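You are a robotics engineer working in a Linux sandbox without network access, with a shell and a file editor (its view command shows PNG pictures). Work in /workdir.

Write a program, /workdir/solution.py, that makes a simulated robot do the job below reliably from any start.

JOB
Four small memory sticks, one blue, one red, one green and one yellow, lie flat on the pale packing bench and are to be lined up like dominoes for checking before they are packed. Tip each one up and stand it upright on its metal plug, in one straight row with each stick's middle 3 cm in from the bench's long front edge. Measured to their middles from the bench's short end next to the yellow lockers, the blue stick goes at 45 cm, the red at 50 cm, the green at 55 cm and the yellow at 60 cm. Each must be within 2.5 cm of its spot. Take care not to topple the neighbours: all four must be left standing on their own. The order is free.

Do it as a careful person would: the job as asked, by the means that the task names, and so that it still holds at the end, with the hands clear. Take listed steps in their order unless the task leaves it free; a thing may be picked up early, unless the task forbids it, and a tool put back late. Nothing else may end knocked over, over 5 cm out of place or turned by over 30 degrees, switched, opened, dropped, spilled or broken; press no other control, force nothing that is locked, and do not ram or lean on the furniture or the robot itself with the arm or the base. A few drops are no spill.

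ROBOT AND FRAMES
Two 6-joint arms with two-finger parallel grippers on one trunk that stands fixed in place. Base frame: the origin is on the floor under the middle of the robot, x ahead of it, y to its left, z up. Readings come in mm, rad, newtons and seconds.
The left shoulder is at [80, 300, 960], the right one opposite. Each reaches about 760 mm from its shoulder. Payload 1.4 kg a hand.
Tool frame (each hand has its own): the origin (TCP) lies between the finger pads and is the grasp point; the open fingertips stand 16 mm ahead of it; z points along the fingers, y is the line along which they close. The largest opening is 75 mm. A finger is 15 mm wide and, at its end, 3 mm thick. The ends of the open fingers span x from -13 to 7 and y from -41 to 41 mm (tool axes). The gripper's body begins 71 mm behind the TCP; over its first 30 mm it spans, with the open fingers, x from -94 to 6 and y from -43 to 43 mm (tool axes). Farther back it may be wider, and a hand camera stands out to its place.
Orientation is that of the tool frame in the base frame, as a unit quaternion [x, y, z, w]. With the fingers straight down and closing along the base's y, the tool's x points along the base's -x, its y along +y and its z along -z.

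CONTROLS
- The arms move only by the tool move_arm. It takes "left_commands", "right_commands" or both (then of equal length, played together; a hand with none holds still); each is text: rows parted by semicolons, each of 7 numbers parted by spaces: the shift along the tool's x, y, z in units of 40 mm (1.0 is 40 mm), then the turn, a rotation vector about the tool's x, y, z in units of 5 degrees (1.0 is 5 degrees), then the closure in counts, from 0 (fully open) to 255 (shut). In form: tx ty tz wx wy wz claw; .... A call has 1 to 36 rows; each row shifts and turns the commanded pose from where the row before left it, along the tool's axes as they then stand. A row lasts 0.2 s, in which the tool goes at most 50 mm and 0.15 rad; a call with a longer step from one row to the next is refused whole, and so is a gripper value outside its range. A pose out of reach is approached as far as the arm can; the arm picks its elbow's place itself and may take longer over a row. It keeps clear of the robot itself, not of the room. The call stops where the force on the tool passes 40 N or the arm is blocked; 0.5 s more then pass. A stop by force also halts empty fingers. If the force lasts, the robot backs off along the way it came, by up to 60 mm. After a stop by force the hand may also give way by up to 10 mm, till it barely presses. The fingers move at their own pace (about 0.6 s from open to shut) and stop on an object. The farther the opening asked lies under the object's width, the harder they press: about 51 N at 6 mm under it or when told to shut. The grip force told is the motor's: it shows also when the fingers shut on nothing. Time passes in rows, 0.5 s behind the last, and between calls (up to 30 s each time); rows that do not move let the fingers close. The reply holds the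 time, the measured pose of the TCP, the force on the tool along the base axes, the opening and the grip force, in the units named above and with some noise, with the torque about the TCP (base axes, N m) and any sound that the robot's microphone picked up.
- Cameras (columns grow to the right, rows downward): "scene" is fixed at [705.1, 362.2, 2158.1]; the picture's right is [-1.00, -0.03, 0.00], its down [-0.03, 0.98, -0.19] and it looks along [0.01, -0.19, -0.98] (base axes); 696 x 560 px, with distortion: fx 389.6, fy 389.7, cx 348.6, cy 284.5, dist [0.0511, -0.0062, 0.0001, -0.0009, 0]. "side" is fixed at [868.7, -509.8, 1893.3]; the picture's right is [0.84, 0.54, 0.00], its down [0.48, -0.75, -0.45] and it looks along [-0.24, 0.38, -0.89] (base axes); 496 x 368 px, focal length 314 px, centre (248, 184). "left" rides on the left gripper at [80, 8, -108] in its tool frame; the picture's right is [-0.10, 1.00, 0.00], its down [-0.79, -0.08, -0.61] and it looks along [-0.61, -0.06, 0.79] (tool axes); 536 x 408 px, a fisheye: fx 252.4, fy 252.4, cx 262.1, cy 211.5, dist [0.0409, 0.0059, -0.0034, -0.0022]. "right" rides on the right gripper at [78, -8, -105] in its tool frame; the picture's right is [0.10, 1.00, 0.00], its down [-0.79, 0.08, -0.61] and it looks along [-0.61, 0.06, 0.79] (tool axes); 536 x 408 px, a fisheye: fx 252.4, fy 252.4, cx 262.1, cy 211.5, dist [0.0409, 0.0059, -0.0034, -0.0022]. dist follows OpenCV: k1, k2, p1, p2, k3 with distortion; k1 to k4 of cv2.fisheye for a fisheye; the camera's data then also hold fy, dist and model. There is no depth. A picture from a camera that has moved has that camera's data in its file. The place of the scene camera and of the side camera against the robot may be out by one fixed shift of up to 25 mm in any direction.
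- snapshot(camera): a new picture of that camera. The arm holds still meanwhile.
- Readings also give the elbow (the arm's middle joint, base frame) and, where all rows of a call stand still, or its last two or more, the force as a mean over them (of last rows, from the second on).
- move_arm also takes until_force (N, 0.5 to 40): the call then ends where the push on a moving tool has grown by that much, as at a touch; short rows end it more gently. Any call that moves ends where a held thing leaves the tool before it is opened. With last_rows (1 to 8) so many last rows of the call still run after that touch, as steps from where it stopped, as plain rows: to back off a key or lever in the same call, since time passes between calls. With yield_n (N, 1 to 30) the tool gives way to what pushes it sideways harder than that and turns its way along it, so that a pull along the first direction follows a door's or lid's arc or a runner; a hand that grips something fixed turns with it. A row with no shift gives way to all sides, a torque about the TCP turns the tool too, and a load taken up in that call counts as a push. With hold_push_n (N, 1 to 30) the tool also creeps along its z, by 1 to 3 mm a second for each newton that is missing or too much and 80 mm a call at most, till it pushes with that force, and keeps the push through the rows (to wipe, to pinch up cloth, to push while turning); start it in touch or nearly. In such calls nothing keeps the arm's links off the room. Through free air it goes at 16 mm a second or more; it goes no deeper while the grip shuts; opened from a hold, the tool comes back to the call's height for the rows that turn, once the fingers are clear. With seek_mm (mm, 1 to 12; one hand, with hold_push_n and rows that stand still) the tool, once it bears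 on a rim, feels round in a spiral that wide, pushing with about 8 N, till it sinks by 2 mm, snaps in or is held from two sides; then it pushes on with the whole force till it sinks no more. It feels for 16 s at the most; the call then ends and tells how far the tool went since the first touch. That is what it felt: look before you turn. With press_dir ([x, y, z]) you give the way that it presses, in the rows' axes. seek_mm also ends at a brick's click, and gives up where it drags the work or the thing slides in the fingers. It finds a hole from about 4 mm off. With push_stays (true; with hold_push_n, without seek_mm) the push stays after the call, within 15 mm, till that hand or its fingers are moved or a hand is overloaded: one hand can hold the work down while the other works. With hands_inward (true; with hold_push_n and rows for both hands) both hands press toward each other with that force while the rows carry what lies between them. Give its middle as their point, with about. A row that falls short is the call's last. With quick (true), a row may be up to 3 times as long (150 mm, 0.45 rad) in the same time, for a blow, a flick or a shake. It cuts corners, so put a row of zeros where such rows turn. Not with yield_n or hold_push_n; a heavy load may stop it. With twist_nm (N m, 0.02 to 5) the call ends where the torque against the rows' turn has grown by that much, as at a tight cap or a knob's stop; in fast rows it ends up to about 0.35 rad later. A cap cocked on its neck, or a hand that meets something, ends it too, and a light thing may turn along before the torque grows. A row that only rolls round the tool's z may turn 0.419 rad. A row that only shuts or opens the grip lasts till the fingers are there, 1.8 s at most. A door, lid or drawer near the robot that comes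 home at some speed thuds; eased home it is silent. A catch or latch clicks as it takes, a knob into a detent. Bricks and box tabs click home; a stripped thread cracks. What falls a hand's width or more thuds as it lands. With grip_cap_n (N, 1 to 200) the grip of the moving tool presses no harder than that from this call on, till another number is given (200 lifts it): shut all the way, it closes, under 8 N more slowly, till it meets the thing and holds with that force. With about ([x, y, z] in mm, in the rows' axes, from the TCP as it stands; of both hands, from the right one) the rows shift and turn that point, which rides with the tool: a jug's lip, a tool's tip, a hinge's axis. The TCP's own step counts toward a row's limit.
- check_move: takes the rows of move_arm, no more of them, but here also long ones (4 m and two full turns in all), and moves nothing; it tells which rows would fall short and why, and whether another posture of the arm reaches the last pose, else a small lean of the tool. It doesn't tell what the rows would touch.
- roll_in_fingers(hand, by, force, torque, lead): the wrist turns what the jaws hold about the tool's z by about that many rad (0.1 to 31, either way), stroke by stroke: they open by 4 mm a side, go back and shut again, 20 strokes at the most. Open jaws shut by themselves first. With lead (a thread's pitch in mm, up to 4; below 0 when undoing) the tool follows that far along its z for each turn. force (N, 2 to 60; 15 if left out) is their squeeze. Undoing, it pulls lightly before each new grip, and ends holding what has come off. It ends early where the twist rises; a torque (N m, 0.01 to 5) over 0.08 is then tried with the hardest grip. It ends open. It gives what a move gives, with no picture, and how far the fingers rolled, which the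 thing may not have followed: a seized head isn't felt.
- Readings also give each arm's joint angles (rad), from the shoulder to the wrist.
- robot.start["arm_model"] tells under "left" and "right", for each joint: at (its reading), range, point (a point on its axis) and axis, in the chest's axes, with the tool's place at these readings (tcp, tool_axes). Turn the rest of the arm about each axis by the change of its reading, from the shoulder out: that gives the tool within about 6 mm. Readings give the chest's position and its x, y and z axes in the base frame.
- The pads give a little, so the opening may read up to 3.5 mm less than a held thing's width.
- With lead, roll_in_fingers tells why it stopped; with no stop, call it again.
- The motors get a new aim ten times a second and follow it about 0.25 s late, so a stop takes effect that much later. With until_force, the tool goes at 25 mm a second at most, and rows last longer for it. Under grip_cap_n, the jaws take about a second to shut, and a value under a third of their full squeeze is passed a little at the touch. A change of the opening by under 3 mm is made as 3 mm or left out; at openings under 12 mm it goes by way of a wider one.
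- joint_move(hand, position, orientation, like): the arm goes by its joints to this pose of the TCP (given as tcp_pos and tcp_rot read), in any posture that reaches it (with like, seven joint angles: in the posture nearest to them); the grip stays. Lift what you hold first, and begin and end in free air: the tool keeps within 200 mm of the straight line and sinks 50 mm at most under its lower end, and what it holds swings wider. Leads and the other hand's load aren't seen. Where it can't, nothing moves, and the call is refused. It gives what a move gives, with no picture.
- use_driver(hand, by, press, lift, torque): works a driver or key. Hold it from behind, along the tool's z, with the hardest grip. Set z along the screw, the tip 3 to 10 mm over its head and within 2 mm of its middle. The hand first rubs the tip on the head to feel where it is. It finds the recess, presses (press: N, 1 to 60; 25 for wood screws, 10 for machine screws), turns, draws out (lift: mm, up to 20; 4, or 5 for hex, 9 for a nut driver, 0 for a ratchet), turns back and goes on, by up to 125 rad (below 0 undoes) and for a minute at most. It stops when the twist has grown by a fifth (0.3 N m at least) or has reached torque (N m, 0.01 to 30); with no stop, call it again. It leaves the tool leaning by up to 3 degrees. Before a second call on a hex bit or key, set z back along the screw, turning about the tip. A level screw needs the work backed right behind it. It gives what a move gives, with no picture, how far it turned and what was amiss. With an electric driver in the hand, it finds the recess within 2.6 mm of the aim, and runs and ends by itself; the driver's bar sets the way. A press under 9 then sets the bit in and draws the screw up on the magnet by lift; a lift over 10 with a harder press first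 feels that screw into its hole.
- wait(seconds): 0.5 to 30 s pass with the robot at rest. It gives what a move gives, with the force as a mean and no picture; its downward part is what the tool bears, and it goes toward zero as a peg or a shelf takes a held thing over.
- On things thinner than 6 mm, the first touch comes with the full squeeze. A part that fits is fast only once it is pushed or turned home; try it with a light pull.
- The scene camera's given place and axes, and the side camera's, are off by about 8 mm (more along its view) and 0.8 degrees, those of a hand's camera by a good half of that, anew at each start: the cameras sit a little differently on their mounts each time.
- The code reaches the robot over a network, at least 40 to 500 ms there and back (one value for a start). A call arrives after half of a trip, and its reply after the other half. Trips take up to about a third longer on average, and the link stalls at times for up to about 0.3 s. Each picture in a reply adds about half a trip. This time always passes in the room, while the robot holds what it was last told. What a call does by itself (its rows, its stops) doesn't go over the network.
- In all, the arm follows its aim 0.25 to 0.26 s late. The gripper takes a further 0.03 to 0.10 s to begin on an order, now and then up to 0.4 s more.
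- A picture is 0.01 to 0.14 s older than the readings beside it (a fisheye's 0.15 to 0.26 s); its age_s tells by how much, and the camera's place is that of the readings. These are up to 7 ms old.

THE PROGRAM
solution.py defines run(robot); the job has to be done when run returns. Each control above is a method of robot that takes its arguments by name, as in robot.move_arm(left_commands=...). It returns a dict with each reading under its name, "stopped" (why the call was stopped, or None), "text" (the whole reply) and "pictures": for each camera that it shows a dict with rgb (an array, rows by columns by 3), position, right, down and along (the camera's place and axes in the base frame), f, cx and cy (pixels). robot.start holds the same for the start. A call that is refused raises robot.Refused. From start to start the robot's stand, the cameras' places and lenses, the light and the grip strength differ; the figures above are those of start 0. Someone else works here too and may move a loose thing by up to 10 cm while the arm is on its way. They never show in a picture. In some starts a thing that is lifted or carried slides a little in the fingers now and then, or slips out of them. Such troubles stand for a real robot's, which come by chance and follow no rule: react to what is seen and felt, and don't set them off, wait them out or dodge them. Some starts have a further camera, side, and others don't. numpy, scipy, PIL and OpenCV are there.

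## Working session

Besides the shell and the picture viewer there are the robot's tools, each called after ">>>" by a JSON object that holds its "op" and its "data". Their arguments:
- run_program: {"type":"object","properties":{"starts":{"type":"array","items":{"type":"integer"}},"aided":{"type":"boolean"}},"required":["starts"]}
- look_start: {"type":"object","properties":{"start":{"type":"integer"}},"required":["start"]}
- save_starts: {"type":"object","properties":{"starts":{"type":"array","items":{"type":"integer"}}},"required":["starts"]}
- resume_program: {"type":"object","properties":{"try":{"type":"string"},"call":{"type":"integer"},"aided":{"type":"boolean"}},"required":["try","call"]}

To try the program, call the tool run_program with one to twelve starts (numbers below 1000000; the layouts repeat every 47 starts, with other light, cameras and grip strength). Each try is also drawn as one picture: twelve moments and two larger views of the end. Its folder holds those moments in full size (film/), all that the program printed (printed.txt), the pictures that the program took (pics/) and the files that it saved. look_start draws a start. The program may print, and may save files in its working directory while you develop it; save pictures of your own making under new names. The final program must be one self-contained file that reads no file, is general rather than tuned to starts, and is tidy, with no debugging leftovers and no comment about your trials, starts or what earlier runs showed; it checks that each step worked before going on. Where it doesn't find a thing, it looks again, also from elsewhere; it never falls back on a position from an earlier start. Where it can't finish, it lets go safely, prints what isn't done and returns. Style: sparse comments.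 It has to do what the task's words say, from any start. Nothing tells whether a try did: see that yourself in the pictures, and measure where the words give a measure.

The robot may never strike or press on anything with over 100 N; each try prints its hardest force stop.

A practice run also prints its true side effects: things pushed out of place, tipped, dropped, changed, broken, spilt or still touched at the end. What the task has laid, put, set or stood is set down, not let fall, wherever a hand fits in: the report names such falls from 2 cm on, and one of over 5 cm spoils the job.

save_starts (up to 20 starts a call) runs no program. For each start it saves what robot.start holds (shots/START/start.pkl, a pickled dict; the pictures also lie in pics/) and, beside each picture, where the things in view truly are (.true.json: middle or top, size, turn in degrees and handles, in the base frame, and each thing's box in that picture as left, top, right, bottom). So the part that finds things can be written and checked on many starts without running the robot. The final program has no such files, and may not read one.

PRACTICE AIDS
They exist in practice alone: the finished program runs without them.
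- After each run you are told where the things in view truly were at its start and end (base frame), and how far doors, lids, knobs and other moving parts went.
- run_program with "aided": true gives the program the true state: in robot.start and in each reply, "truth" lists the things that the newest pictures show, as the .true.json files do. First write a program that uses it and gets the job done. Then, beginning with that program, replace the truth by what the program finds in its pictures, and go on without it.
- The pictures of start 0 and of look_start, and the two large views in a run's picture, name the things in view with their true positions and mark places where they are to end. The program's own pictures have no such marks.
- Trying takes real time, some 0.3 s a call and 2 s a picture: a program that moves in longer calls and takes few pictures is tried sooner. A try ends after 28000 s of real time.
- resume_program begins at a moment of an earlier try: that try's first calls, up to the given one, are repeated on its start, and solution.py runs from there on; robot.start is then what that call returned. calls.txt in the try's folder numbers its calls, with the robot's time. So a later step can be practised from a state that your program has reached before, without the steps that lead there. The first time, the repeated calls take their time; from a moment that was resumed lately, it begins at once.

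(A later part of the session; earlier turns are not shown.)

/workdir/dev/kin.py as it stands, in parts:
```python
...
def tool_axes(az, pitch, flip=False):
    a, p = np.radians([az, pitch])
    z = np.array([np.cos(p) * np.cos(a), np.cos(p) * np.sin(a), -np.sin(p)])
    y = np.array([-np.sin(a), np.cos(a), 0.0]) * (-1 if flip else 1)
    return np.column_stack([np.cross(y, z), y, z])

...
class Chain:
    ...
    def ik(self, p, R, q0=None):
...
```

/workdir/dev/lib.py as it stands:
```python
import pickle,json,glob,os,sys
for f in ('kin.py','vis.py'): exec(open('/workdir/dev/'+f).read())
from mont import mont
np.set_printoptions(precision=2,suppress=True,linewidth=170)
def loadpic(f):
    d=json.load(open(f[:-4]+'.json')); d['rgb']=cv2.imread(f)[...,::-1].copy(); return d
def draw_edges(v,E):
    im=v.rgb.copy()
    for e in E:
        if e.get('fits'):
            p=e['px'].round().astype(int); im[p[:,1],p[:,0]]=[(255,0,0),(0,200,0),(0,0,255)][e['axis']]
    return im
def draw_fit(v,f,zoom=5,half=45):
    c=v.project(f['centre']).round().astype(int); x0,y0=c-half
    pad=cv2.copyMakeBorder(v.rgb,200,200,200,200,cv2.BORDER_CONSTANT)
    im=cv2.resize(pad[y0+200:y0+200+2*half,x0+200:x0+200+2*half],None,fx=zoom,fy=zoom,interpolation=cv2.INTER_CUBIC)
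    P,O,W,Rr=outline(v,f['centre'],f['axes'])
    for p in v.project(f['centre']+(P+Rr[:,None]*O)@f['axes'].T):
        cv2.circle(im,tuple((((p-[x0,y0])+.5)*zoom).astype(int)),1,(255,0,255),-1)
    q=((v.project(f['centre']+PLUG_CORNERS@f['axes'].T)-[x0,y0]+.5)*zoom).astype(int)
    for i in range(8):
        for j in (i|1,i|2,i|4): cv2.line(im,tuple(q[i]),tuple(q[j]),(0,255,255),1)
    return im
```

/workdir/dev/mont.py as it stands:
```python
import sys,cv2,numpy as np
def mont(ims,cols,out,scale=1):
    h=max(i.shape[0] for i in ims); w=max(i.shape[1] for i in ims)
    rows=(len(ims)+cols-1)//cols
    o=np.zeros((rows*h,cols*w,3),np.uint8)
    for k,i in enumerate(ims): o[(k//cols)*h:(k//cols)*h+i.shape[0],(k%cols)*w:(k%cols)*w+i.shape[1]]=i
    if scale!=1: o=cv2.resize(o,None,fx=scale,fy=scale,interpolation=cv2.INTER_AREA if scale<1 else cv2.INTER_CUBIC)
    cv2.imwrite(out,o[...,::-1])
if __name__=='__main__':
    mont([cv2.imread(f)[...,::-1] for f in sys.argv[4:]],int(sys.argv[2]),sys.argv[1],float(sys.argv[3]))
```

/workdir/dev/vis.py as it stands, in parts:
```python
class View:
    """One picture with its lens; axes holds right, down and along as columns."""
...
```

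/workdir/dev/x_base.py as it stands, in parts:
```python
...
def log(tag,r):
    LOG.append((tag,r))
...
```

```bash
cd /workdir; ls runs/005_start2 runs/005_start2/pics runs/005_start2/film; cat runs/005_start2/printed.txt | head -80; cat dev/t5.py; cat dev/t4.py; cat dev/t3.py; nproc
```

```text
runs/005_start2:
calls.txt
film
film.png
log.pkl
pics
printed.txt
solution.py

runs/005_start2/film:
00_0s.png
01_11s.png
02_22s.png
03_27s.png
04_42s.png
05_48s.png
06_61s.png
07_72s.png
08_83s.png
09_88s.png
10_98s.png
11_107s.png

runs/005_start2/pics:
000_left.json
000_left.png
000_right.json
000_right.png
000_scene.json
000_scene.png
000_side.json
000_side.png
007_right.json
007_right.png
009_right.json
009_right.png
012_right.json
012_right.png
014_right.json
014_right.png
016_right.json
016_right.png
019_right.json
019_right.png
021_right.json
021_right.png
024_right.json
024_right.png
026_right.json
026_right.png
029_right.json
029_right.png
031_right.json
031_right.png
033_right.json
033_right.png
036_right.json
036_right.png
038_left.json
038_left.png
040_left.json
040_left.png
041_right.json
041_right.png
048_left.json
048_left.png
049_right.json
049_right.png
054_left.json
054_left.png
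055_right.json
055_right.png
056_scene.json
056_scene.png
061_left.json
061_left.png
063_left.json
063_left.png
065_left.json
065_left.png
068_left.json
068_left.png
070_left.json
070_left.png
072_left.json
072_left.png
075_left.json
075_left.png
077_left.json
077_left.png
080_left.json
080_left.png
082_left.json
082_left.png
right t 1.4 cmd [ 396.8 -303.2  984.4] err [-2.1 -0.3 -4.2] [ 0.   0.8 -0. ] F [-2.7 -0.7 -2.7] w 75.0
left t 2.9 cmd [396.6 302.6 985.1] err [ 0.1  0.2 -2.4] [0.  0.5 0. ] F [-1.8  1.  -2.4] w 75.0
right t 4.5 cmd [ 400. -300. 1040.] err [ 1.1 -0.8 -0.5] [-0.3  0.5 -0.2] F [ 4.  -0.8  3. ] w 75.0
left t 6.2 cmd [ 400.  300. 1040.] err [ 0.5  1.5 -0.2] [0.2 0.3 0.1] F [4.9 0.3 3.7] w 75.0
right t 7.6 cmd [ 480. -250. 1060.] err [-2.4  0.   1. ] [ 0.3 -0.2  0.3] F [-7.8 -1.1 -6.1] w 75.0
right t 9.3 cmd [ 500. -150. 1030.] err [-2.2  0.2  5.8] [-0.1 -0.7 -0.7] F [-5.5 -2.2 -3.2] w 75.0
right t 11.2 cmd [ 530. -250.  970.] err [1.3 0.9 8.3] [-0.  -0.9 -0.1] F [1.1 0.5 1.5] w 75.0
right t 13.0 cmd [ 530. -100.  970.] err [ 0.3 -0.9  3.6] [ 0.4 -0.5  0.6] F [-7.6 -4.  -4. ] w 75.0
right t 14.5 cmd [ 530. -150.  980.] err [ 1.2  0.2 -2.2] [-0.4  0.4 -0.1] F [5.3 2.6 0.3] w 75.0
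right t 16.6 cmd [ 480.  -50. 1010.] err [-0.9 -1.4  3.4] [ 0.1 -0.3  0.4] F [-6.1 -7.3 -3.4] w 75.0
right t 19.4 cmd [ 500. -200. 1000.] err [-1.  1.  4.] [ 0.  -0.3 -0.4] F [-2.9  0.1 -2. ] w 75.0
right t 22.3 cmd [ 480. -150. 1020.] err [ 0.4  0.6 -6.5] [-0.3  0.5  0.5] F [-1.9 -2.2 -3.9] w 75.0
right t 25.2 cmd [ 480. -150. 1020.] err [-0.4 -0.7  3.1] [ 0.7 -0.3 -0. ] F [-1.6 -0.8  1.7] w 75.0
right t 27.5 cmd [ 440. -150. 1060.] err [ 0.7  1.1 -2.3] [-0.2  0.5  0.7] F [3.2 1.3 1.5] w 75.0
right t 29.9 cmd [540.   0. 990.] err [-3.  -0.5  2.5] [ 0.4 -0.6 -0.2] F [-8.1 -5.5 -3.7] w 75.0
right t 32.2 cmd [ 530. -150.  970.] err [-1.2  0.8  1.1] [ 0.2 -0.5  0.7] F [-8.9 -2.9 -3.7] w 75.0
right t 34.7 cmd [ 525.6  -27.6 1000.5] err [-0.6 -2.3  4.8] [ 0.1 -0.2 -0.3] F [-2.2 -0.7 -0.4] w 75.0
left t 37.7 cmd [ 501.    87.3 1075.5] err [0.9 1.5 5.8] [ 0.3 -0.9  0.2] F [1.4 1.2 3.7] w 75.0
left t 39.0 cmd [ 511.9   61.9 1033.9] err [0.1 0.5 8.3] [-0.1 -0.7 -0.3] F [0.9 1.9 2.4] w 75.0
every row is in reach
every row is in reach
right t 41.5 cmd [ 525.6  -27.6 1000.5] err [-1.1 -2.2  2.3] [-0.1  0.  -0.4] F [-3.2 -0.6  0.2] w 16.0
left t 42.8 cmd [ 519.3   45.  1026.2] err [-2.9  3.1  2.1] [ 0.2  0.2 -0.2] F [-4.8  1.7 -1. ] w 31.0
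[]
left t 43.8 cmd [ 524.7   32.3 1020.4] err [-2.9  3.4  1.3] [ 0.2  0.3 -0.3] F [-5.6  2.4 -1.3] w 31.0
[]
left t 45.3 cmd [ 530.2   19.6 1014.6] err [-2.1  2.6  1.1] [ 0.2  0.3 -0.3] F [-7.6  2.5  0. ] w 31.0
[]
left t 46.4 cmd [ 533.9   11.1 1010.7] err [-2.   3.9 -0. ] [ 0.2  0.2 -0.2] F [-8.8  2.9 -0.4] w 31.0
[]
left t 47.4 cmd [ 537.5    2.6 1006.9] err [-0.7  3.1  1.5] [ 0.   0.1 -0.2] F [-10.    3.2  -1.2] w 31.0
[]
left t 49.3 cmd [ 508.3   70.4 1037.8] err [ 5.  -1.4 -1.9] [ 0.2 -0.1  0.1] F [ 6.2 -2.3 -0.5] w 75.0
right t 52.1 cmd [ 420. -300. 1040.] err [ 0.1  1.2 -5. ] [-0.   0.8  0.9] F [3.7 1.5 0.2] w 75.0
left t 55.2 cmd [ 490.  -20. 1030.] err [1.2 0.6 1.6] [-0.5  0.2  0.3] F [ 3.9 -1.6  0.8] w 75.0
left t 56.7 cmd [ 480.   50. 1060.] err [ 2.1 -2.4 -1.1] [ 0.2  0.2 -0.6] F [10.  -5.   5.7] w 75.0
left t 58.1 cmd [ 450.  100. 1100.] err [ 5.1 -1.7 -1. ] [ 0.1 -0.3  0.2] F [ 8.4 -4.6  7.4] w 75.0
left t 61.0 cmd [510. 100. 975.] err [2.2 1.9 5.7] [-0.1 -0.4 -0.3] F [ 1.7 -0.3  3. ] w 75.0
left t 62.8 cmd [510. 250. 975.] err [ 0.  -0.6 -1.8] [0.  0.5 0.3] F [ 3.5 -0.9  1.9] w 75.0
left t 64.5 cmd [ 510.  200. 1010.] err [-0.9  2.2  2.5] [-0.1 -0.4  0.7] F [-6.9  1.5 -2.7] w 75.0
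left t 66.8 cmd [ 510.  150. 1010.] err [-0.2  1.9  2.4] [ 0.  -0.5 -0.2] F [-6.5  5.8 -3.2] w 75.0
left t 69.2 cmd [ 480.  150. 1020.] err [ 2.5  2.5 -2.2] [0.2 0.3 0.9] F [ 5.8 -1.5  1.6] w 75.0
left t 72.1 cmd [ 480.  150. 1020.] err [ 1.1 -1.  -2. ] [ 0.6  0.3 -0.3] F [ 4.9 -2.8  2.1] w 75.0
left t 74.0 cmd [510. 150. 990.] err [1.1 1.3 5.8] [-0.6 -0.4  0.5] F [ 1.9 -2.3  1.6] w 75.0
steps
left t 75.1 cmd [510. 150. 990.] err [1.  1.1 5.5] [-0.6 -0.3  0.4] F [ 0.7 -0.3  1.3] w 75.0
left t 75.9 cmd [510. 150. 990.] err [1.  1.1 5.4] [-0.6 -0.3  0.4] F [-0.4 -0.4  1.7] w 75.0
left t 76.8 cmd [510. 150. 989.] err [1.  1.1 6.4] [-0.6 -0.3  0.4] F [0.4 0.  1.2] w 75.0
left t 77.6 cmd [510. 150. 988.] err [0.9 1.2 6.5] [-0.6 -0.4  0.4] F [-0.4  0.6  1.4] w 75.0
left t 78.5 cmd [510. 150. 987.] err [1.1 1.  6.9] [-0.6 -0.4  0.4] F [-0.1  0.1  0.7] w 75.0
left t 79.3 cmd [510. 150. 986.] err [1.1 0.9 7.4] [-0.6 -0.4  0.4] F [ 0.  -0.3  1.2] w 75.0
left t 80.2 cmd [510. 150. 985.] err [0.9 0.8 6.9] [-0.6 -0.4  0.4] F [0.2 0.4 2.1] w 75.0
left t 81.0 cmd [510. 150. 984.] err [0.9 0.8 7.8] [-0.7 -0.4  0.3] F [0.  1.  1.9] w 75.0
left t 81.9 cmd [510. 150. 983.] err [1.2 0.8 7.3] [-0.6 -0.4  0.4] F [-0.3  1.   2. ] w 75.0
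left t 82.7 cmd [510. 150. 982.] err [0.7 1.5 6.3] [-0.6 -0.3  0.4] F [ 2.1 -1.2  2.8] w 75.0
left t 83.6 cmd [510. 150. 981.] err [0.1 1.1 5.5] [-0.5 -0.3  0.3] F [-0.4 -1.2  1.7] w 75.0
left t 84.4 cmd [510. 150. 980.] err [0.3 1.  6.2] [-0.6 -0.4  0.4] F [ 0.5 -0.1  1.2] w 75.0
left t 85.3 cmd [510. 150. 979.] err [0.5 0.8 6.2] [-0.6 -0.4  0.4] F [0.8 0.5 1.2] w 75.0
left t 86.1 cmd [510. 150. 978.] err [0.6 0.7 6.5] [-0.6 -0.4  0.4] F [-0.7  0.2  1.5] w 75.0
left t 87.0 cmd [510. 150. 977.] err [0.9 0.4 6.9] [-0.6 -0.4  0.4] F [0.3 0.1 2.2] w 75.0
left t 87.8 cmd [510. 150. 976.] err [1.1 0.3 7.5] [-0.6 -0.4  0.4] F [0.2 1.2 0.9] w 75.0
left t 88.6 cmd [510. 150. 975.] err [0.  0.8 5.7] [-0.4 -0.2  0.4] F [0.8 0.4 1.4] w 75.0
left t 89.5 cmd [510. 150. 974.] err [0.2 0.7 6.5] [-0.5 -0.3  0.3] F [0.1 0.4 2.1] w 75.0
left t 90.4 cmd [510.  151.5 974. ] err [0.  0.3 5.2] [-0.4 -0.2  0.3] F [-0.6  0.5  1.8] w 75.0
left t 91.2 cmd [510. 153. 974.] err [ 0.3 -0.8  5.3] [-0.4 -0.3  0.4] F [ 1.2 -1.   2. ] w 75.0
left t 92.1 cmd [510.  154.5 974. ] err [ 0.9 -1.6  5.2] [-0.3 -0.3  0.4] F [ 0.8 -1.8  2. ] w 75.0
left t 92.9 cmd [510. 156. 974.] err [ 0.2 -2.4  3.6] [-0.2 -0.2  0.2] F [ 0.6 -0.9  1.3] w 75.0
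left t 93.8 cmd [510.  157.5 974. ] err [ 0.5 -2.6  2.8] [-0.2 -0.1  0.3] F [ 0.9 -1.2  1.3] w 75.0
left t 94.7 cmd [510. 159. 974.] err [ 0.2 -2.5  1.3] [-0.1 -0.1  0.2] F [ 1.7 -1.5  1.6] w 75.0
left t 95.5 cmd [511.5 159.  974. ] err [-1.1 -2.3  1.2] [-0.1  0.1  0.3] F [-0.8  0.   1.3] w 75.0
left t 96.4 cmd [513. 159. 974.] err [-2.1 -0.7  0.7] [-0.1  0.1  0.3] F [-2.8  0.1 -0.2] w 75.0
left t 97.2 cmd [514.5 159.  974. ] err [-2.6  0.2  1. ] [-0.1  0.1  0.3] F [-4.8  1.2 -1.9] w 75.0
left t 98.1 cmd [516. 159. 974.] err [-2.4 -0.4  1.4] [-0.1 -0.1  0.2] F [-5.3  1.2 -1.3] w 75.0
left t 98.9 cmd [517.5 159.  974. ] err [-2.6 -0.9  1. ] [-0.1 -0.1  0.2] F [-4.5  1.5 -2. ] w 75.0
left t 99.8 cmd [519. 159. 974.] err [-2.3 -0.2  1.4] [-0.2 -0.1  0.3] F [-4.3  1.2 -1.6] w 75.0
left t 100.6 cmd [519.  159.  975.5] err [-1.4 -0.6  1. ] [-0.2 -0.2  0.3] F [-3.3  0.7 -1. ] w 75.0
left t 101.5 cmd [519. 159. 977.] err [-1.7 -0.5 -0.2] [-0.1 -0.1  0.3] F [-4.9  1.  -1.2] w 75.0
left t 102.3 cmd [519.  159.  978.5] err [-1.5 -0.2 -0.4] [-0.1 -0.1  0.3] F [-3.4  0.7 -1.4] w 75.0
left t 103.2 cmd [519. 159. 980.] err [-1.5 -0.2 -1.3] [-0.1 -0.1  0.3] F [-3.3  0.  -1.5] w 75.0
left t 104.0 cmd [519.  159.  981.5] err [-1.3 -0.5 -1.1] [-0.1  0.1  0.2] F [-3.1  0.4 -1.8] w 75.0
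import lib
from lib import *
V=[]
for f in sorted(glob.glob('../runs/004_start0/pics/*right.png'))[1:]:
    v=View(loadpic(f)); v.axes,C=room_axes(v,straight_edges(v,dark_parts(v))); v.name=f[-13:-10]; v.pos0=v.pos.copy(); V.append(v)
A=flat_axes(np.radians(200))
def cen(k,L): return np.array([534,-301+50*k,914.5])+(52-L)/2*np.array([np.cos(.349),np.sin(.349),0])
dims=np.array([40,17,8.5,1.5,5.5,0.]); 
for it in range(4):
    lib.BODY[:]=dims[:3]; lib.BEVEL=dims[3]; lib.PLUG[2]=dims[4]; lib.PLUG[0]=52-dims[0]; lib.EDGE_BIAS=dims[5]
    lib.PLUG_CORNERS[:]=CORNERS*lib.PLUG+[(lib.BODY[0]+lib.PLUG[0])/2,0,0]
    obs=[]
    for iv,v in enumerate(V):
        for k,c in enumerate(HUES):
            c0=cen(k,dims[0]); B=blobs(v,c,40); p=v.project(c0)
            b=min(B,key=lambda b:np.linalg.norm(b.mean(0)-p))
            c1=v.pos+v.axes@v.ray(b.mean(0))*np.linalg.norm(c0-v.pos)
            r=fit_stick(v,c,c1,A,turn=(.003,.003,.01))
            if r is None: continue
            P,O,W,Rr,rays,_=trace(v,c,r['centre'],r['axes'],2)
            norm=np.where(Rr[:,None]>0,P/(lib.BODY-2*lib.BEVEL),P/[lib.BODY[0],lib.PLUG[1],lib.PLUG[2]])
            obs.append((iv,k,norm,O,W,Rr>0,rays))
    def res(x):
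        d=x[:6]; out=[]
        for iv,k,N,O,W,body,rays in obs:
            pos=V[iv].pos0+x[6+3*iv:9+3*iv]; c=cen(k,d[0])
            P=np.where(body[:,None],N*(d[:3]-2*d[3]),N*[d[0],12,d[4]])
            kk=np.cross(W@A.T,rays); kk/=np.linalg.norm(kk,axis=1,keepdims=True)*np.sign((kk*(O@A.T)).sum(1))[:,None]
            out.append((((pos-c-P@A.T)*kk).sum(1)-d[3]*body)*252/np.linalg.norm(c-pos)+d[5])
        return np.concatenate(out)
    s=least_squares(res,np.r_[dims,np.zeros(3*len(V))],loss='soft_l1',f_scale=.3); dims=s.x[:6]
    for iv,v in enumerate(V): v.pos=v.pos0+s.x[6+3*iv:9+3*iv]
    print(dims,np.median(np.abs(s.fun)),np.sqrt(np.diag(np.linalg.inv(s.jac.T@s.jac)))[:6]*.3)
print(s.x[6:].reshape(-1,3))
ims=[draw_fit(V[i],dict(centre=cen(k,dims[0]),axes=A),4) for i in (1,2,3) for k in range(4)]
mont(ims,4,'../m1.png')
from lib import *
ims=[]
for f in sorted(glob.glob('../runs/004_start0/pics/*right.png'))[1:]:
    v=View(loadpic(f)); v.axes,C=room_axes(v,straight_edges(v,dark_parts(v)))
    for k,c in enumerate(HUES):
        c0=np.array([534,-301+50*k,914.5])+6*np.array([np.cos(.349),np.sin(.349),0]); A=flat_axes(np.radians(200))
        B=blobs(v,c,40); p=v.project(c0)
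        b=min(B,key=lambda b:np.linalg.norm(b.mean(0)-p))
        c1=v.pos+v.axes@v.ray(b.mean(0))*np.linalg.norm(c0-v.pos)
        t=time.time(); r=fit_stick(v,c,c1,A,turn=(.003,.003,.3))
        if r is None: print(f[-14:],c,None); continue
        print(f[-13:-10],c.ljust(6),'d',(r['centre']-c0).round(1),'rng %.0f'%np.linalg.norm(c0-v.pos),'yaw %.1f'%np.degrees(rotvec(A.T@r['axes']))[2],r['count'],'%.2f %.2f'%(r['share'],r['rms']))
        ims.append(draw_fit(v,r,4))
mont(ims[4:16],4,'../m1.png')
from lib import *
out={'left':[],'right':[]}
for i in range(50):
    s=pickle.load(open(f'../shots/{i}/start.pkl','rb'))
    for h in ('left','right'):
        v=View(s['pictures'][h]); R=Rot.from_quat(s[h+'_tcp_rot']).as_matrix(); p=np.array(s[h+'_tcp_pos'])
        g=v.rgb.astype(np.float32).mean(2); row=[]
        for sy in (-1,1):
            t=find_tip(g,v.project(p+R@np.array([3,39*sy,16.])))
            if t is None: print('none',i,h,sy); break
            d=R.T@v.axes@v.ray(t); o=R.T@(v.pos-p)
            row+=list((o+d*(16-o[2])/d[2])[:2])
        else: out[h].append(row+[s[h+'_gripper_width']]+list(o))
for h in out:
    a=np.array(out[h]); print(h,len(a),a.mean(0),a.std(0),'sep',(a[:,3]-a[:,1]).mean(),(a[:,3]-a[:,1]).std(),'dx',(a[:,2]-a[:,0]).mean(),(a[:,2]-a[:,0]).std())
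    print(np.sort(a[:,5]), np.sort(a[:,3]-a[:,1]))
2
```

View /workdir/start0/pics/000_scene.png

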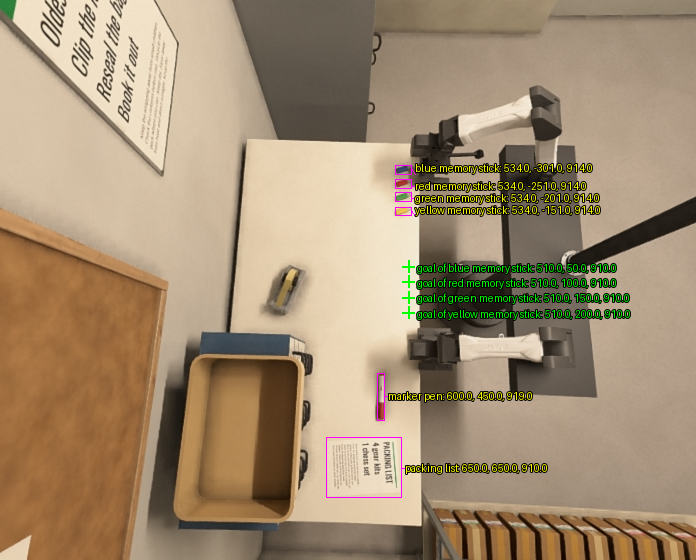

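```bash
cd /workdir; P=runs/005_start2/pics; python dev/mont.py m1.png 3 1 $P/007_right.png $P/009_right.png $P/012_right.png $P/036_right.png $P/040_left.png $P/054_left.png $P/055_right.png $P/061_left.png $P/068_left.png; cat dev/t6.py; cat dev/r3.py
```

```text
from lib import *
for st in (1,6,2):
    L=pickle.load(open(f'../runs/005_start{st}/log.pkl','rb')); s=L[0][1]
    for h in ('right','left'):
        ch=Chain(s,h); rows=[]; ims=[]
        for t,r in L:
            if t!=h: continue
            v=View(r['pictures'][h]); E=straight_edges(v,dark_parts(v)); A,C=room_axes(v,E)
            q=np.array(r[h+'_joint angles'])[J]; p,R,pts,axs=ch.fk(q,True)
            Rr=Rot.from_quat(r[h+'_tcp_rot']).as_matrix(); pr=np.array(r[h+'_tcp_pos'])
            rows.append((rotvec(A@v.axes.T),C,axs,Rr,q,pts,pr,p-pr,np.degrees(rotvec(R@Rr.T)),Rr.T@(v.pos-pr))); ims.append(draw_edges(v,E))
        M=np.vstack([np.hstack([x[2].T,x[3]]) for x in rows]); y=np.concatenate([x[0] for x in rows])
        sg=np.concatenate([np.hypot(np.sqrt(np.diag(x[1])),.002) for x in rows])
        pri=np.r_[[.04]*6,[.008]*3]
        f=least_squares(lambda x:np.r_[(M@x-y)/sg,x/pri],np.zeros(9),loss='soft_l1')
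        print(st,h,np.degrees(f.x))
        if st==1 or h=='left' and st==2:
          for x,e in zip(rows,np.degrees(y-M@f.x).reshape(-1,3)): print('   ',x[4],'err',np.degrees(x[0]),'res',e,'sd',np.degrees(np.sqrt(np.diag(x[1]))).max().round(2),'fk',np.abs(x[7]).max().round(1),x[9].round(1))
        else: print('   rms',np.degrees(y-M@f.x).reshape(-1,3).std(0))
        if st==2 and h=='left': mont(ims[:6],3,'../m1.png')
from lib import *
s=pickle.load(open('../shots/0/start.pkl','rb'))
C={h:Chain(s,h) for h in ('left','right')}
def pts(side):
    P=[[x,y,16] for x in(-8,7) for y in(-20,20)]+[[x,y,z] for x in(-94,6) for y in(-50,50) for z in(-71,-101)]
    return np.array(P,float), np.array([80,side*8,-108.])
def stick(A,e,roll):
    a=np.radians(A); u=-np.array([np.cos(a),np.sin(a),0]); n=np.array([0,0,1.]); w=np.cross(n,u)
    S=np.column_stack([u,w,n]); S=rot(w*np.radians(e))@S
    return rot(S[:,0]*np.radians(roll))@S
for pos in [(540,-30),(590,0),(590,-30)]:
  for A,e,roll in [(40,30,0),(55,30,0),(55,30,20),(55,30,-20),(55,20,-20),(70,25,-25),(55,15,-30),(55,25,-35)]:
    S=stick(A,e,roll); u,w,n=S.T; p=np.radians(60); th=np.radians(50)
    c=np.array([*pos,945.])
    zR=-np.cos(p)*u-np.sin(p)*n; RR=np.column_stack([np.cross(-w,zR),-w,zR]); pR=c+7*u-11*zR
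    zL=np.cos(th)*u+np.sin(th)*w; RL=np.column_stack([np.cross(-n,zL),-n,zL]); pL=c-15*u-6*zL
    o=[]
    for h,pp,R,sd in (('right',pR,RR,-1),('left',pL,RL,1)):
        q,er=C[h].ik(pp,R); P,cam=pts(sd); W=pp+P@R.T; cw=pp+R@cam
        o.append(f"{h[0]} az{np.degrees(np.arctan2(R[1,2],R[0,2])):.0f} p{np.degrees(np.arcsin(-R[2,2])):.0f} q{q} e{er:.0f} low{W[4:,2].min()-910:.0f} cam x{cw[0]-pos[0]:.0f} z{cw[2]-910:.0f}")
    print(pos,A,e,roll,' | '.join(o))
```

View /workdir/m1.png

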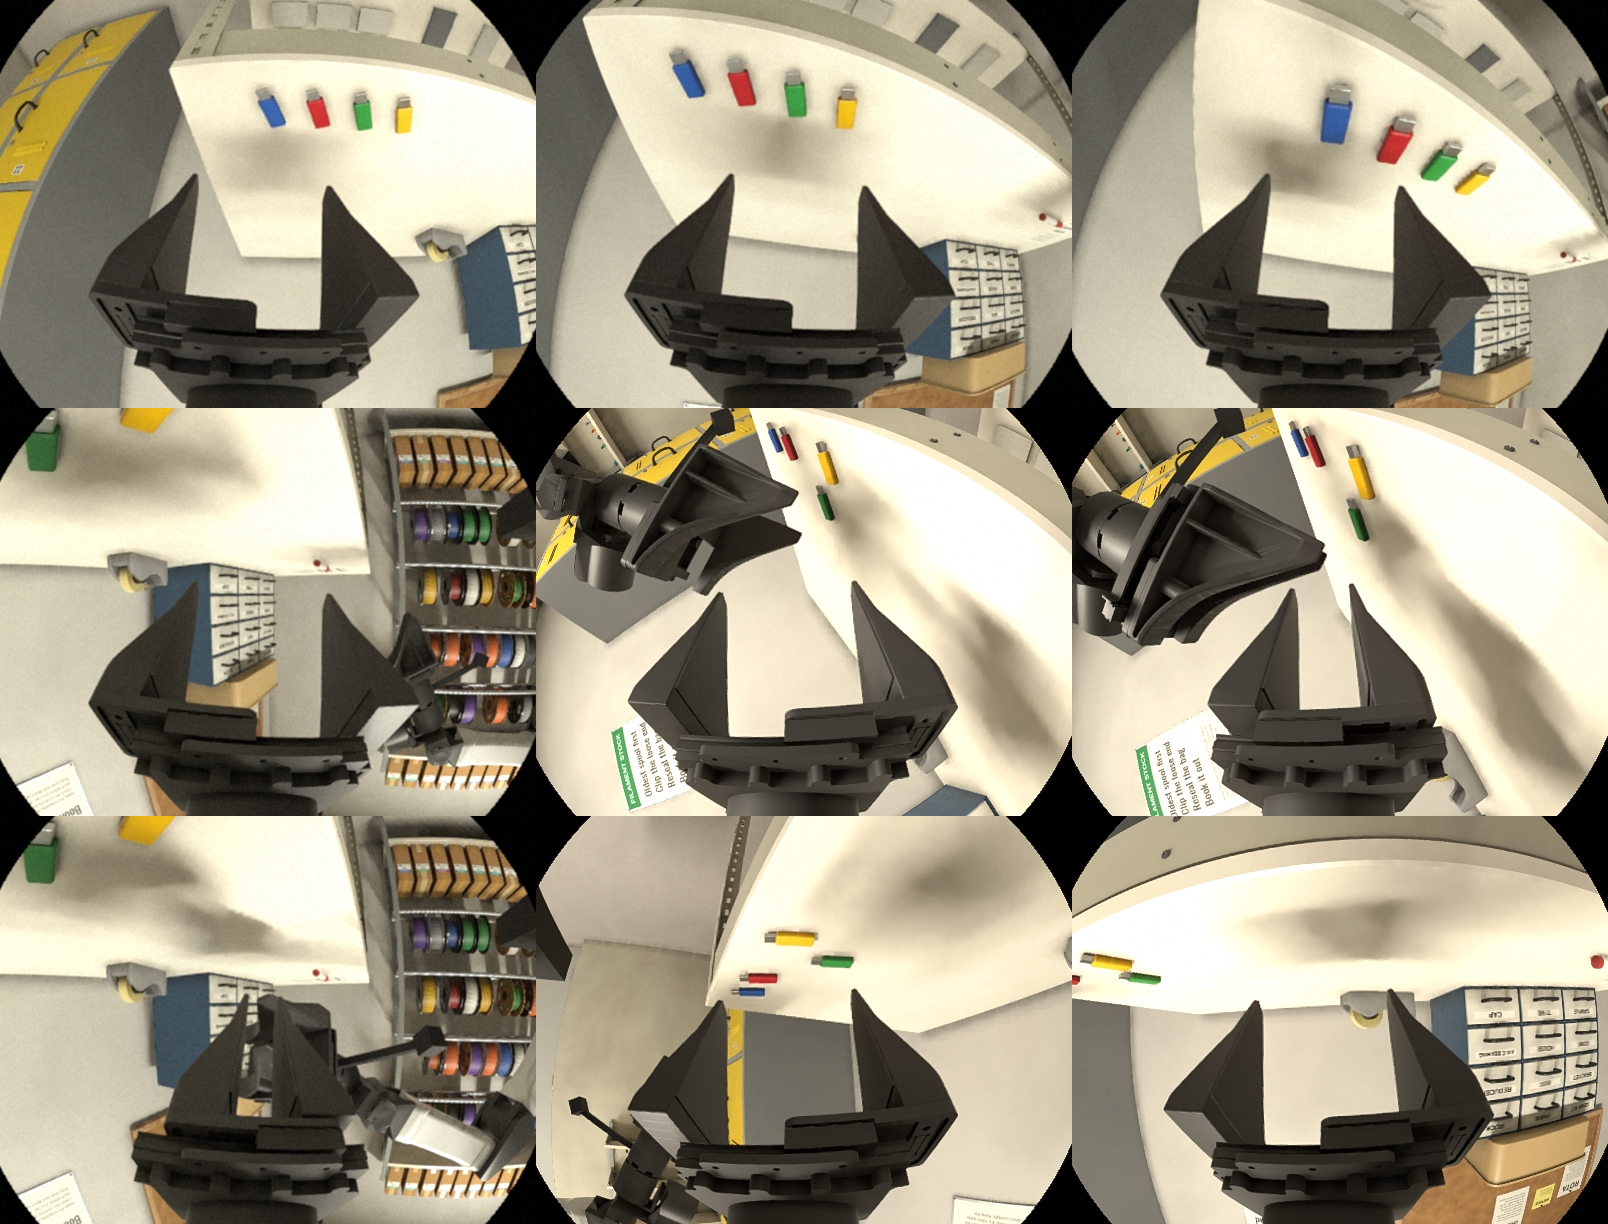

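```bash
cd /workdir/dev; python t3.py | cut -c1-200; cat > r4.py <<'E'
from lib import *
s=pickle.load(open('../shots/0/start.pkl','rb'))
C={h:Chain(s,h) for h in ('left','right')}
print(C['right'].lim.T); print(C['right'].pt); print(C['right'].ax, C['right'].tcp, C['right'].at)
print({k:v for k,v in s.items() if k not in('pictures','arm_model','text','truth')}.keys())
for h in ('right','left'):
  for x,y in [(540,-300),(590,-250),(660,-200),(540,-100),(590,-100),(540,0),(590,0),(660,0),(520,100),(570,100),(520,200),(570,250)]:
    o=[]
    for az in range(-120,121,15):
        ok=[p for p in range(30,91,5) if C[h].ik(np.array([x,y,925.]),tool_axes(az,p))[1]<1]
        o.append(f"{min(ok)}-{max(ok)}" if ok else '  .  ')
    print(h[0],x,str(y).rjust(4),' '.join(o))
E
python r4.py
```

```text
left 50 [   6.06  -39.25    6.15   39.25   75.     79.81    7.89 -107.97] [3.57 3.13 3.61 3.47 0.08 0.32 0.34 0.17] sep 78.50380372270709 2.8076197825296236 dx 0.08357291138210059 0.708214021255337
[79.2  79.23 79.27 79.27 79.27 79.33 79.35 79.48 79.5  79.5  79.52 79.55 79.57 79.58 79.61 79.62 79.66 79.67 79.68 79.7  79.72 79.75 79.77 79.77 79.83 79.84 79.87 79.89
 79.9  79.93 79.97 79.99 80.   80.02 80.03 80.04 80.04 80.05 80.08 80.12 80.15 80.15 80.17 80.21 80.22 80.22 80.24 80.25 80.29 80.37] [73.26 73.3  73.82 74.46 74.52 74.58 74.65 74.79 74.95 75.86 75.95
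 78.95 79.03 79.2  79.47 79.69 79.94 80.09 80.12 80.15 80.28 80.75 80.81 80.82 81.5  81.78 81.8  82.83 82.87 82.98 82.99 83.51 83.94]
right 50 [   5.43  -40.59    5.46   39.11   75.     79.74   -7.81 -108.01] [3.21 3.06 3.26 3.11 0.08 0.82 0.46 0.63] sep 79.70343942748795 3.582215413580981 dx 0.02957282433138374 0.52675465741484
[76.85 77.27 78.83 78.95 79.02 79.06 79.1  79.14 79.22 79.27 79.32 79.33 79.34 79.35 79.35 79.37 79.37 79.4  79.5  79.5  79.54 79.57 79.72 79.75 79.85 79.88 79.94 79.95
 79.95 80.02 80.04 80.07 80.09 80.09 80.1  80.2  80.2  80.24 80.25 80.3  80.37 80.38 80.42 80.45 80.48 80.52 80.58 80.6  80.72 82.4 ] [71.05 72.51 74.43 74.78 74.92 74.94 74.97 75.4  75.61 77.2  77.31
 80.07 80.46 80.63 80.79 81.2  81.52 81.91 81.91 82.43 82.58 82.74 82.88 82.91 82.93 83.29 83.87 83.9  84.01 84.64 85.8  85.81 88.56]
[[-2.58 -1.54  0.03 -1.54  0.03 -2.06]
 [ 3.02  2.06  3.05  1.54  3.11  2.06]]
[[  60.1 -300.   919.1]
 [  80.1 -299.9  960. ]
 [ 199.3 -299.3 1195.6]
 [ 441.3 -298.2 1124.4]
 [ 480.6 -298.  1050.3]
 [ 441.1 -298.4 1015.1]]
[[ 0.    0.    1.  ]
 [-0.    1.    0.  ]
 [-0.    1.    0.  ]
 [-0.    1.    0.  ]
 [-1.   -0.    0.  ]
 [-0.   -0.01 -1.  ]] [ 396.8 -299.5  884.2] [ 0.    0.47  1.63  1.05  1.58 -0.  ]
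dict_keys(['stopped', 'time_s', 'left_tcp_pos', 'left_tcp_rot', 'left_force', 'left_wrist_torque', 'left_gripper_width', 'left_grip_force', 'left_joint angles', 'left_elbow', 'right_tcp_pos', 'right_tcp_rot', 'right_force', 'right_wrist_torque', 'right_gripper_width', 'right_grip_force', 'right_joint angles', 'right_elbow', 'chest position', 'chest axes'])
r 540 -300 85-90 85-90 90-90 30-80 30-80 30-80 30-80 30-80 30-80 30-80 30-80 30-80 30-80 30-80   .   85-90 85-90
r 590 -250   .     .     .     .   30-55 30-65 30-65 30-65 30-70 30-70 30-65 30-65 30-60 30-50   .     .     .  
r 660 -200   .     .     .     .     .   30-30 30-45 30-50 30-50 30-50 30-50 30-45 30-35   .     .     .     .  
r 540 -100   .     .     .     .     .   30-60 30-65 30-70 30-70 30-70 30-70 30-70 30-70 30-65 30-60   .     .  
r 590 -100   .     .     .     .     .   30-35 30-50 30-55 30-60 30-60 30-60 30-60 30-55 30-50   .     .     .  
r 540    0   .     .     .     .     .     .   30-40 30-55 30-60 30-60 30-60 30-60 30-60 30-55 30-45   .     .  
r 590    0   .     .     .     .     .     .     .   30-40 30-45 30-50 30-50 30-50 30-45 30-40   .     .     .  
r 660    0   .     .     .     .     .     .     .     .   30-30 30-35 30-35 30-35 30-30   .     .     .     .  
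r 520  100   .     .     .     .     .     .     .   30-30 30-45 30-50 30-50 30-50 30-50 30-45 30-35   .     .  
r 570  100   .     .     .     .     .     .     .     .   30-35 30-40 30-40 30-40 30-40 30-35   .     .     .  
r 520  200   .     .     .     .     .     .     .     .     .     .   30-35 30-35 30-35 30-30   .     .     .  
r 570  250   .     .     .     .     .     .     .     .     .     .     .     .     .     .     .     .     .  
l 540 -300   .     .     .     .     .     .     .     .     .     .     .     .     .     .     .     .     .  
l 590 -250   .     .     .     .     .     .     .     .     .     .     .     .     .     .     .     .     .  
l 660 -200   .     .     .     .     .     .     .     .     .     .     .     .     .     .     .     .     .  
l 540 -100   .     .   30-30 30-40 30-45 30-50 30-45 30-45 30-40   .     .     .     .     .     .     .     .  
l 590 -100   .     .     .   30-30 30-35 30-40 30-40 30-35 30-30   .     .     .     .     .     .     .     .  
l 540    0   .     .   30-45 30-55 30-60 30-60 30-60 30-60 30-60 30-55 30-40   .     .     .     .     .     .  
l 590    0   .     .     .   30-40 30-45 30-50 30-50 30-50 30-45 30-40   .     .     .     .     .     .     .  
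l 660    0   .     .     .     .   30-30 30-35 30-35 30-35 30-30   .     .     .     .     .     .     .     .  
l 520  100   .     .   30-70 30-75 30-75 30-75 30-75 30-75 30-75 30-75 30-75 30-70   .     .     .     .     .  
l 570  100   .     .   30-40 30-55 30-60 30-65 30-65 30-65 30-65 30-60 30-55 30-45   .     .     .     .     .  
l 520  200 80-90 70-90 30-85 30-85 30-80 30-80 30-80 30-80 30-80 30-80 30-80 30-85 30-85 55-90 80-90 85-90   .  
l 570  250   .     .     .   30-60 30-70 30-70 30-70 30-70 30-70 30-70 30-70 30-70 30-65   .     .     .     .  
```

```bash
cd /workdir/dev; python - <<'E'
from lib import *
L=pickle.load(open('../runs/005_start1/log.pkl','rb'))
print(L[0][1]['truth'])
for t,r in L[1:16]:
    if t in('left','right'):
        p=r['pictures'][t]; v=View(p); Rr=Rot.from_quat(r[t+'_tcp_rot']).as_matrix(); pr=np.array(r[t+'_tcp_pos'])
        print(t,r['time_s'],{k:p[k] for k in p if k in('age_s','time_s')},Rr.T@(v.pos-pr))
print(p.keys()); print(r['text'])
E
head -30 ../runs/005_start1/calls.txt | cut -c1-150; head -12 ../runs/005_start2/calls.txt | cut -c1-150
```

```text
[{'name': 'yellow memory stick', 'centre': [584.0, -101.0, 914.0], 'size': [18.0, 9.0, 52.0], 'yaw': 110.0, 'tilt': 90, 'foot_top_z': [910.0, 919.0]}, {'name': 'packing bench top', 'top': [830.0, 250.0, 910.0], 'size': [1140.0, 540.0], 'yaw': 90.0}, {'name': 'green memory stick', 'centre': [584.0, -151.0, 914.0], 'size': [18.0, 9.0, 52.0], 'yaw': 110.0, 'tilt': 90, 'foot_top_z': [910.0, 919.0]}, {'name': 'red memory stick', 'centre': [584.0, -201.0, 914.0], 'size': [18.0, 9.0, 52.0], 'yaw': 110.0, 'tilt': 90, 'foot_top_z': [910.0, 919.0]}, {'name': 'blue memory stick', 'centre': [584.0, -251.0, 914.0], 'size': [18.0, 9.0, 52.0], 'yaw': 110.0, 'tilt': 90, 'foot_top_z': [910.0,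 919.0]}, {'name': 'marker pen', 'centre': [650.0, 500.0, 919.0], 'size': [135.0, 20.0, 18.0], 'yaw': 90.0, 'tilt': 0, 'foot_top_z': [910.0, 928.0]}]
right 8.4 {'age_s': 0.192} [  79.92   -6.27 -102.71]
right 10.4 {'age_s': 0.182} [  79.81   -6.49 -107.74]
right 12.6 {'age_s': 0.187} [  79.34   -7.24 -107.11]
right 14.7 {'age_s': 0.19} [  81.57   -7.21 -103.3 ]
right 16.6 {'age_s': 0.192} [  76.53   -7.73 -113.33]
right 19.1 {'age_s': 0.195} [  77.61   -5.78 -109.94]
right 22.4 {'age_s': 0.206} [  79.17   -7.5  -107.65]
right 25.5 {'age_s': 0.175} [  79.94   -7.3  -107.7 ]
right 28.7 {'age_s': 0.19} [  79.34   -7.39 -107.55]
right 31.3 {'age_s': 0.176} [  80.15   -6.99 -107.88]
right 34.2 {'age_s': 0.188} [  79.26   -7.53 -107.6 ]
right 36.8 {'age_s': 0.177} [  79.25   -7.22 -107.82]
right 39.5 {'age_s': 0.179} [  79.05   -7.58 -107.45]
left 43.1 {'age_s': 0.19} [  80.07    7.3  -107.34]
left 44.7 {'age_s': 0.203} [  80.01    7.8  -107.37]
dict_keys(['position', 'right', 'down', 'along', 'f', 'cx', 'cy', 'fy', 'dist', 'model', 'age_s', 'rgb'])
time_s: 44.7
left_tcp_pos: [561.1, 64.9, 1041.4]
left_tcp_rot: [-0.042, 0.829, -0.523, 0.196]
left_force: [-4.7, 1.7, 0.7]
left_wrist_torque: [-0.01, 0.06, -0.11]
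left_gripper_width: 75.0
left_grip_force: 0.0
left_joint angles: [0.169, 0.632, 0.0, 1.23, 0.347, 0.684, 0.738]
left_elbow: [232.8, 270.0, 1172.9]
right_tcp_pos: [575.8, -30.4, 1006.4]
right_tcp_rot: [-0.421, 0.769, 0.29, 0.385]
right_force: [-1.2, -0.4, 0.7]
right_wrist_torque: [-0.03, 0.07, -0.05]
right_gripper_width: 75.0
right_grip_force: 0.0
right_joint angles: [0.326, 0.723, 0.0, 0.991, 0.607, 0.904, -0.377]
right_elbow: [244.2, -238.0, 1158.0]
left joints allow a turn about the tool's z of: [2.793, -1.222]
chest position: [-0.0, 0.0, 959.9]
chest axes: [[1.0, 0.0, 0.0], [0.0, 1.0, 0.0], [0.0, 0.0, 1.0]]
1 1.5 s move_arm
2 3.0 s move_arm
3 4.8 s move_arm
4 6.6 s move_arm
5 8.4 s move_arm
6 8.6 s snapshot
7 10.4 s move_arm
8 10.7 s snapshot
9 12.6 s move_arm
10 12.8 s snapshot
11 14.7 s move_arm
12 15.0 s snapshot
13 16.6 s move_arm
14 16.9 s snapshot
15 19.1 s move_arm
16 19.4 s snapshot
17 22.4 s move_arm
18 22.6 s snapshot
19 25.5 s move_arm
20 25.8 s snapshot
21 28.7 s move_arm
22 29.0 s snapshot
23 31.3 s move_arm
24 31.6 s snapshot
25 34.2 s move_arm
26 34.5 s snapshot
27 36.8 s move_arm
28 37.0 s snapshot
29 39.5 s move_arm
30 39.8 s snapshot
1 1.4 s move_arm
2 2.9 s move_arm
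3 4.5 s move_arm
4 6.2 s move_arm
5 7.6 s move_arm
6 7.7 s snapshot
7 9.3 s move_arm
8 9.5 s snapshot
9 11.2 s move_arm
10 11.3 s snapshot
11 13.0 s move_arm
12 13.2 s snapshot
```

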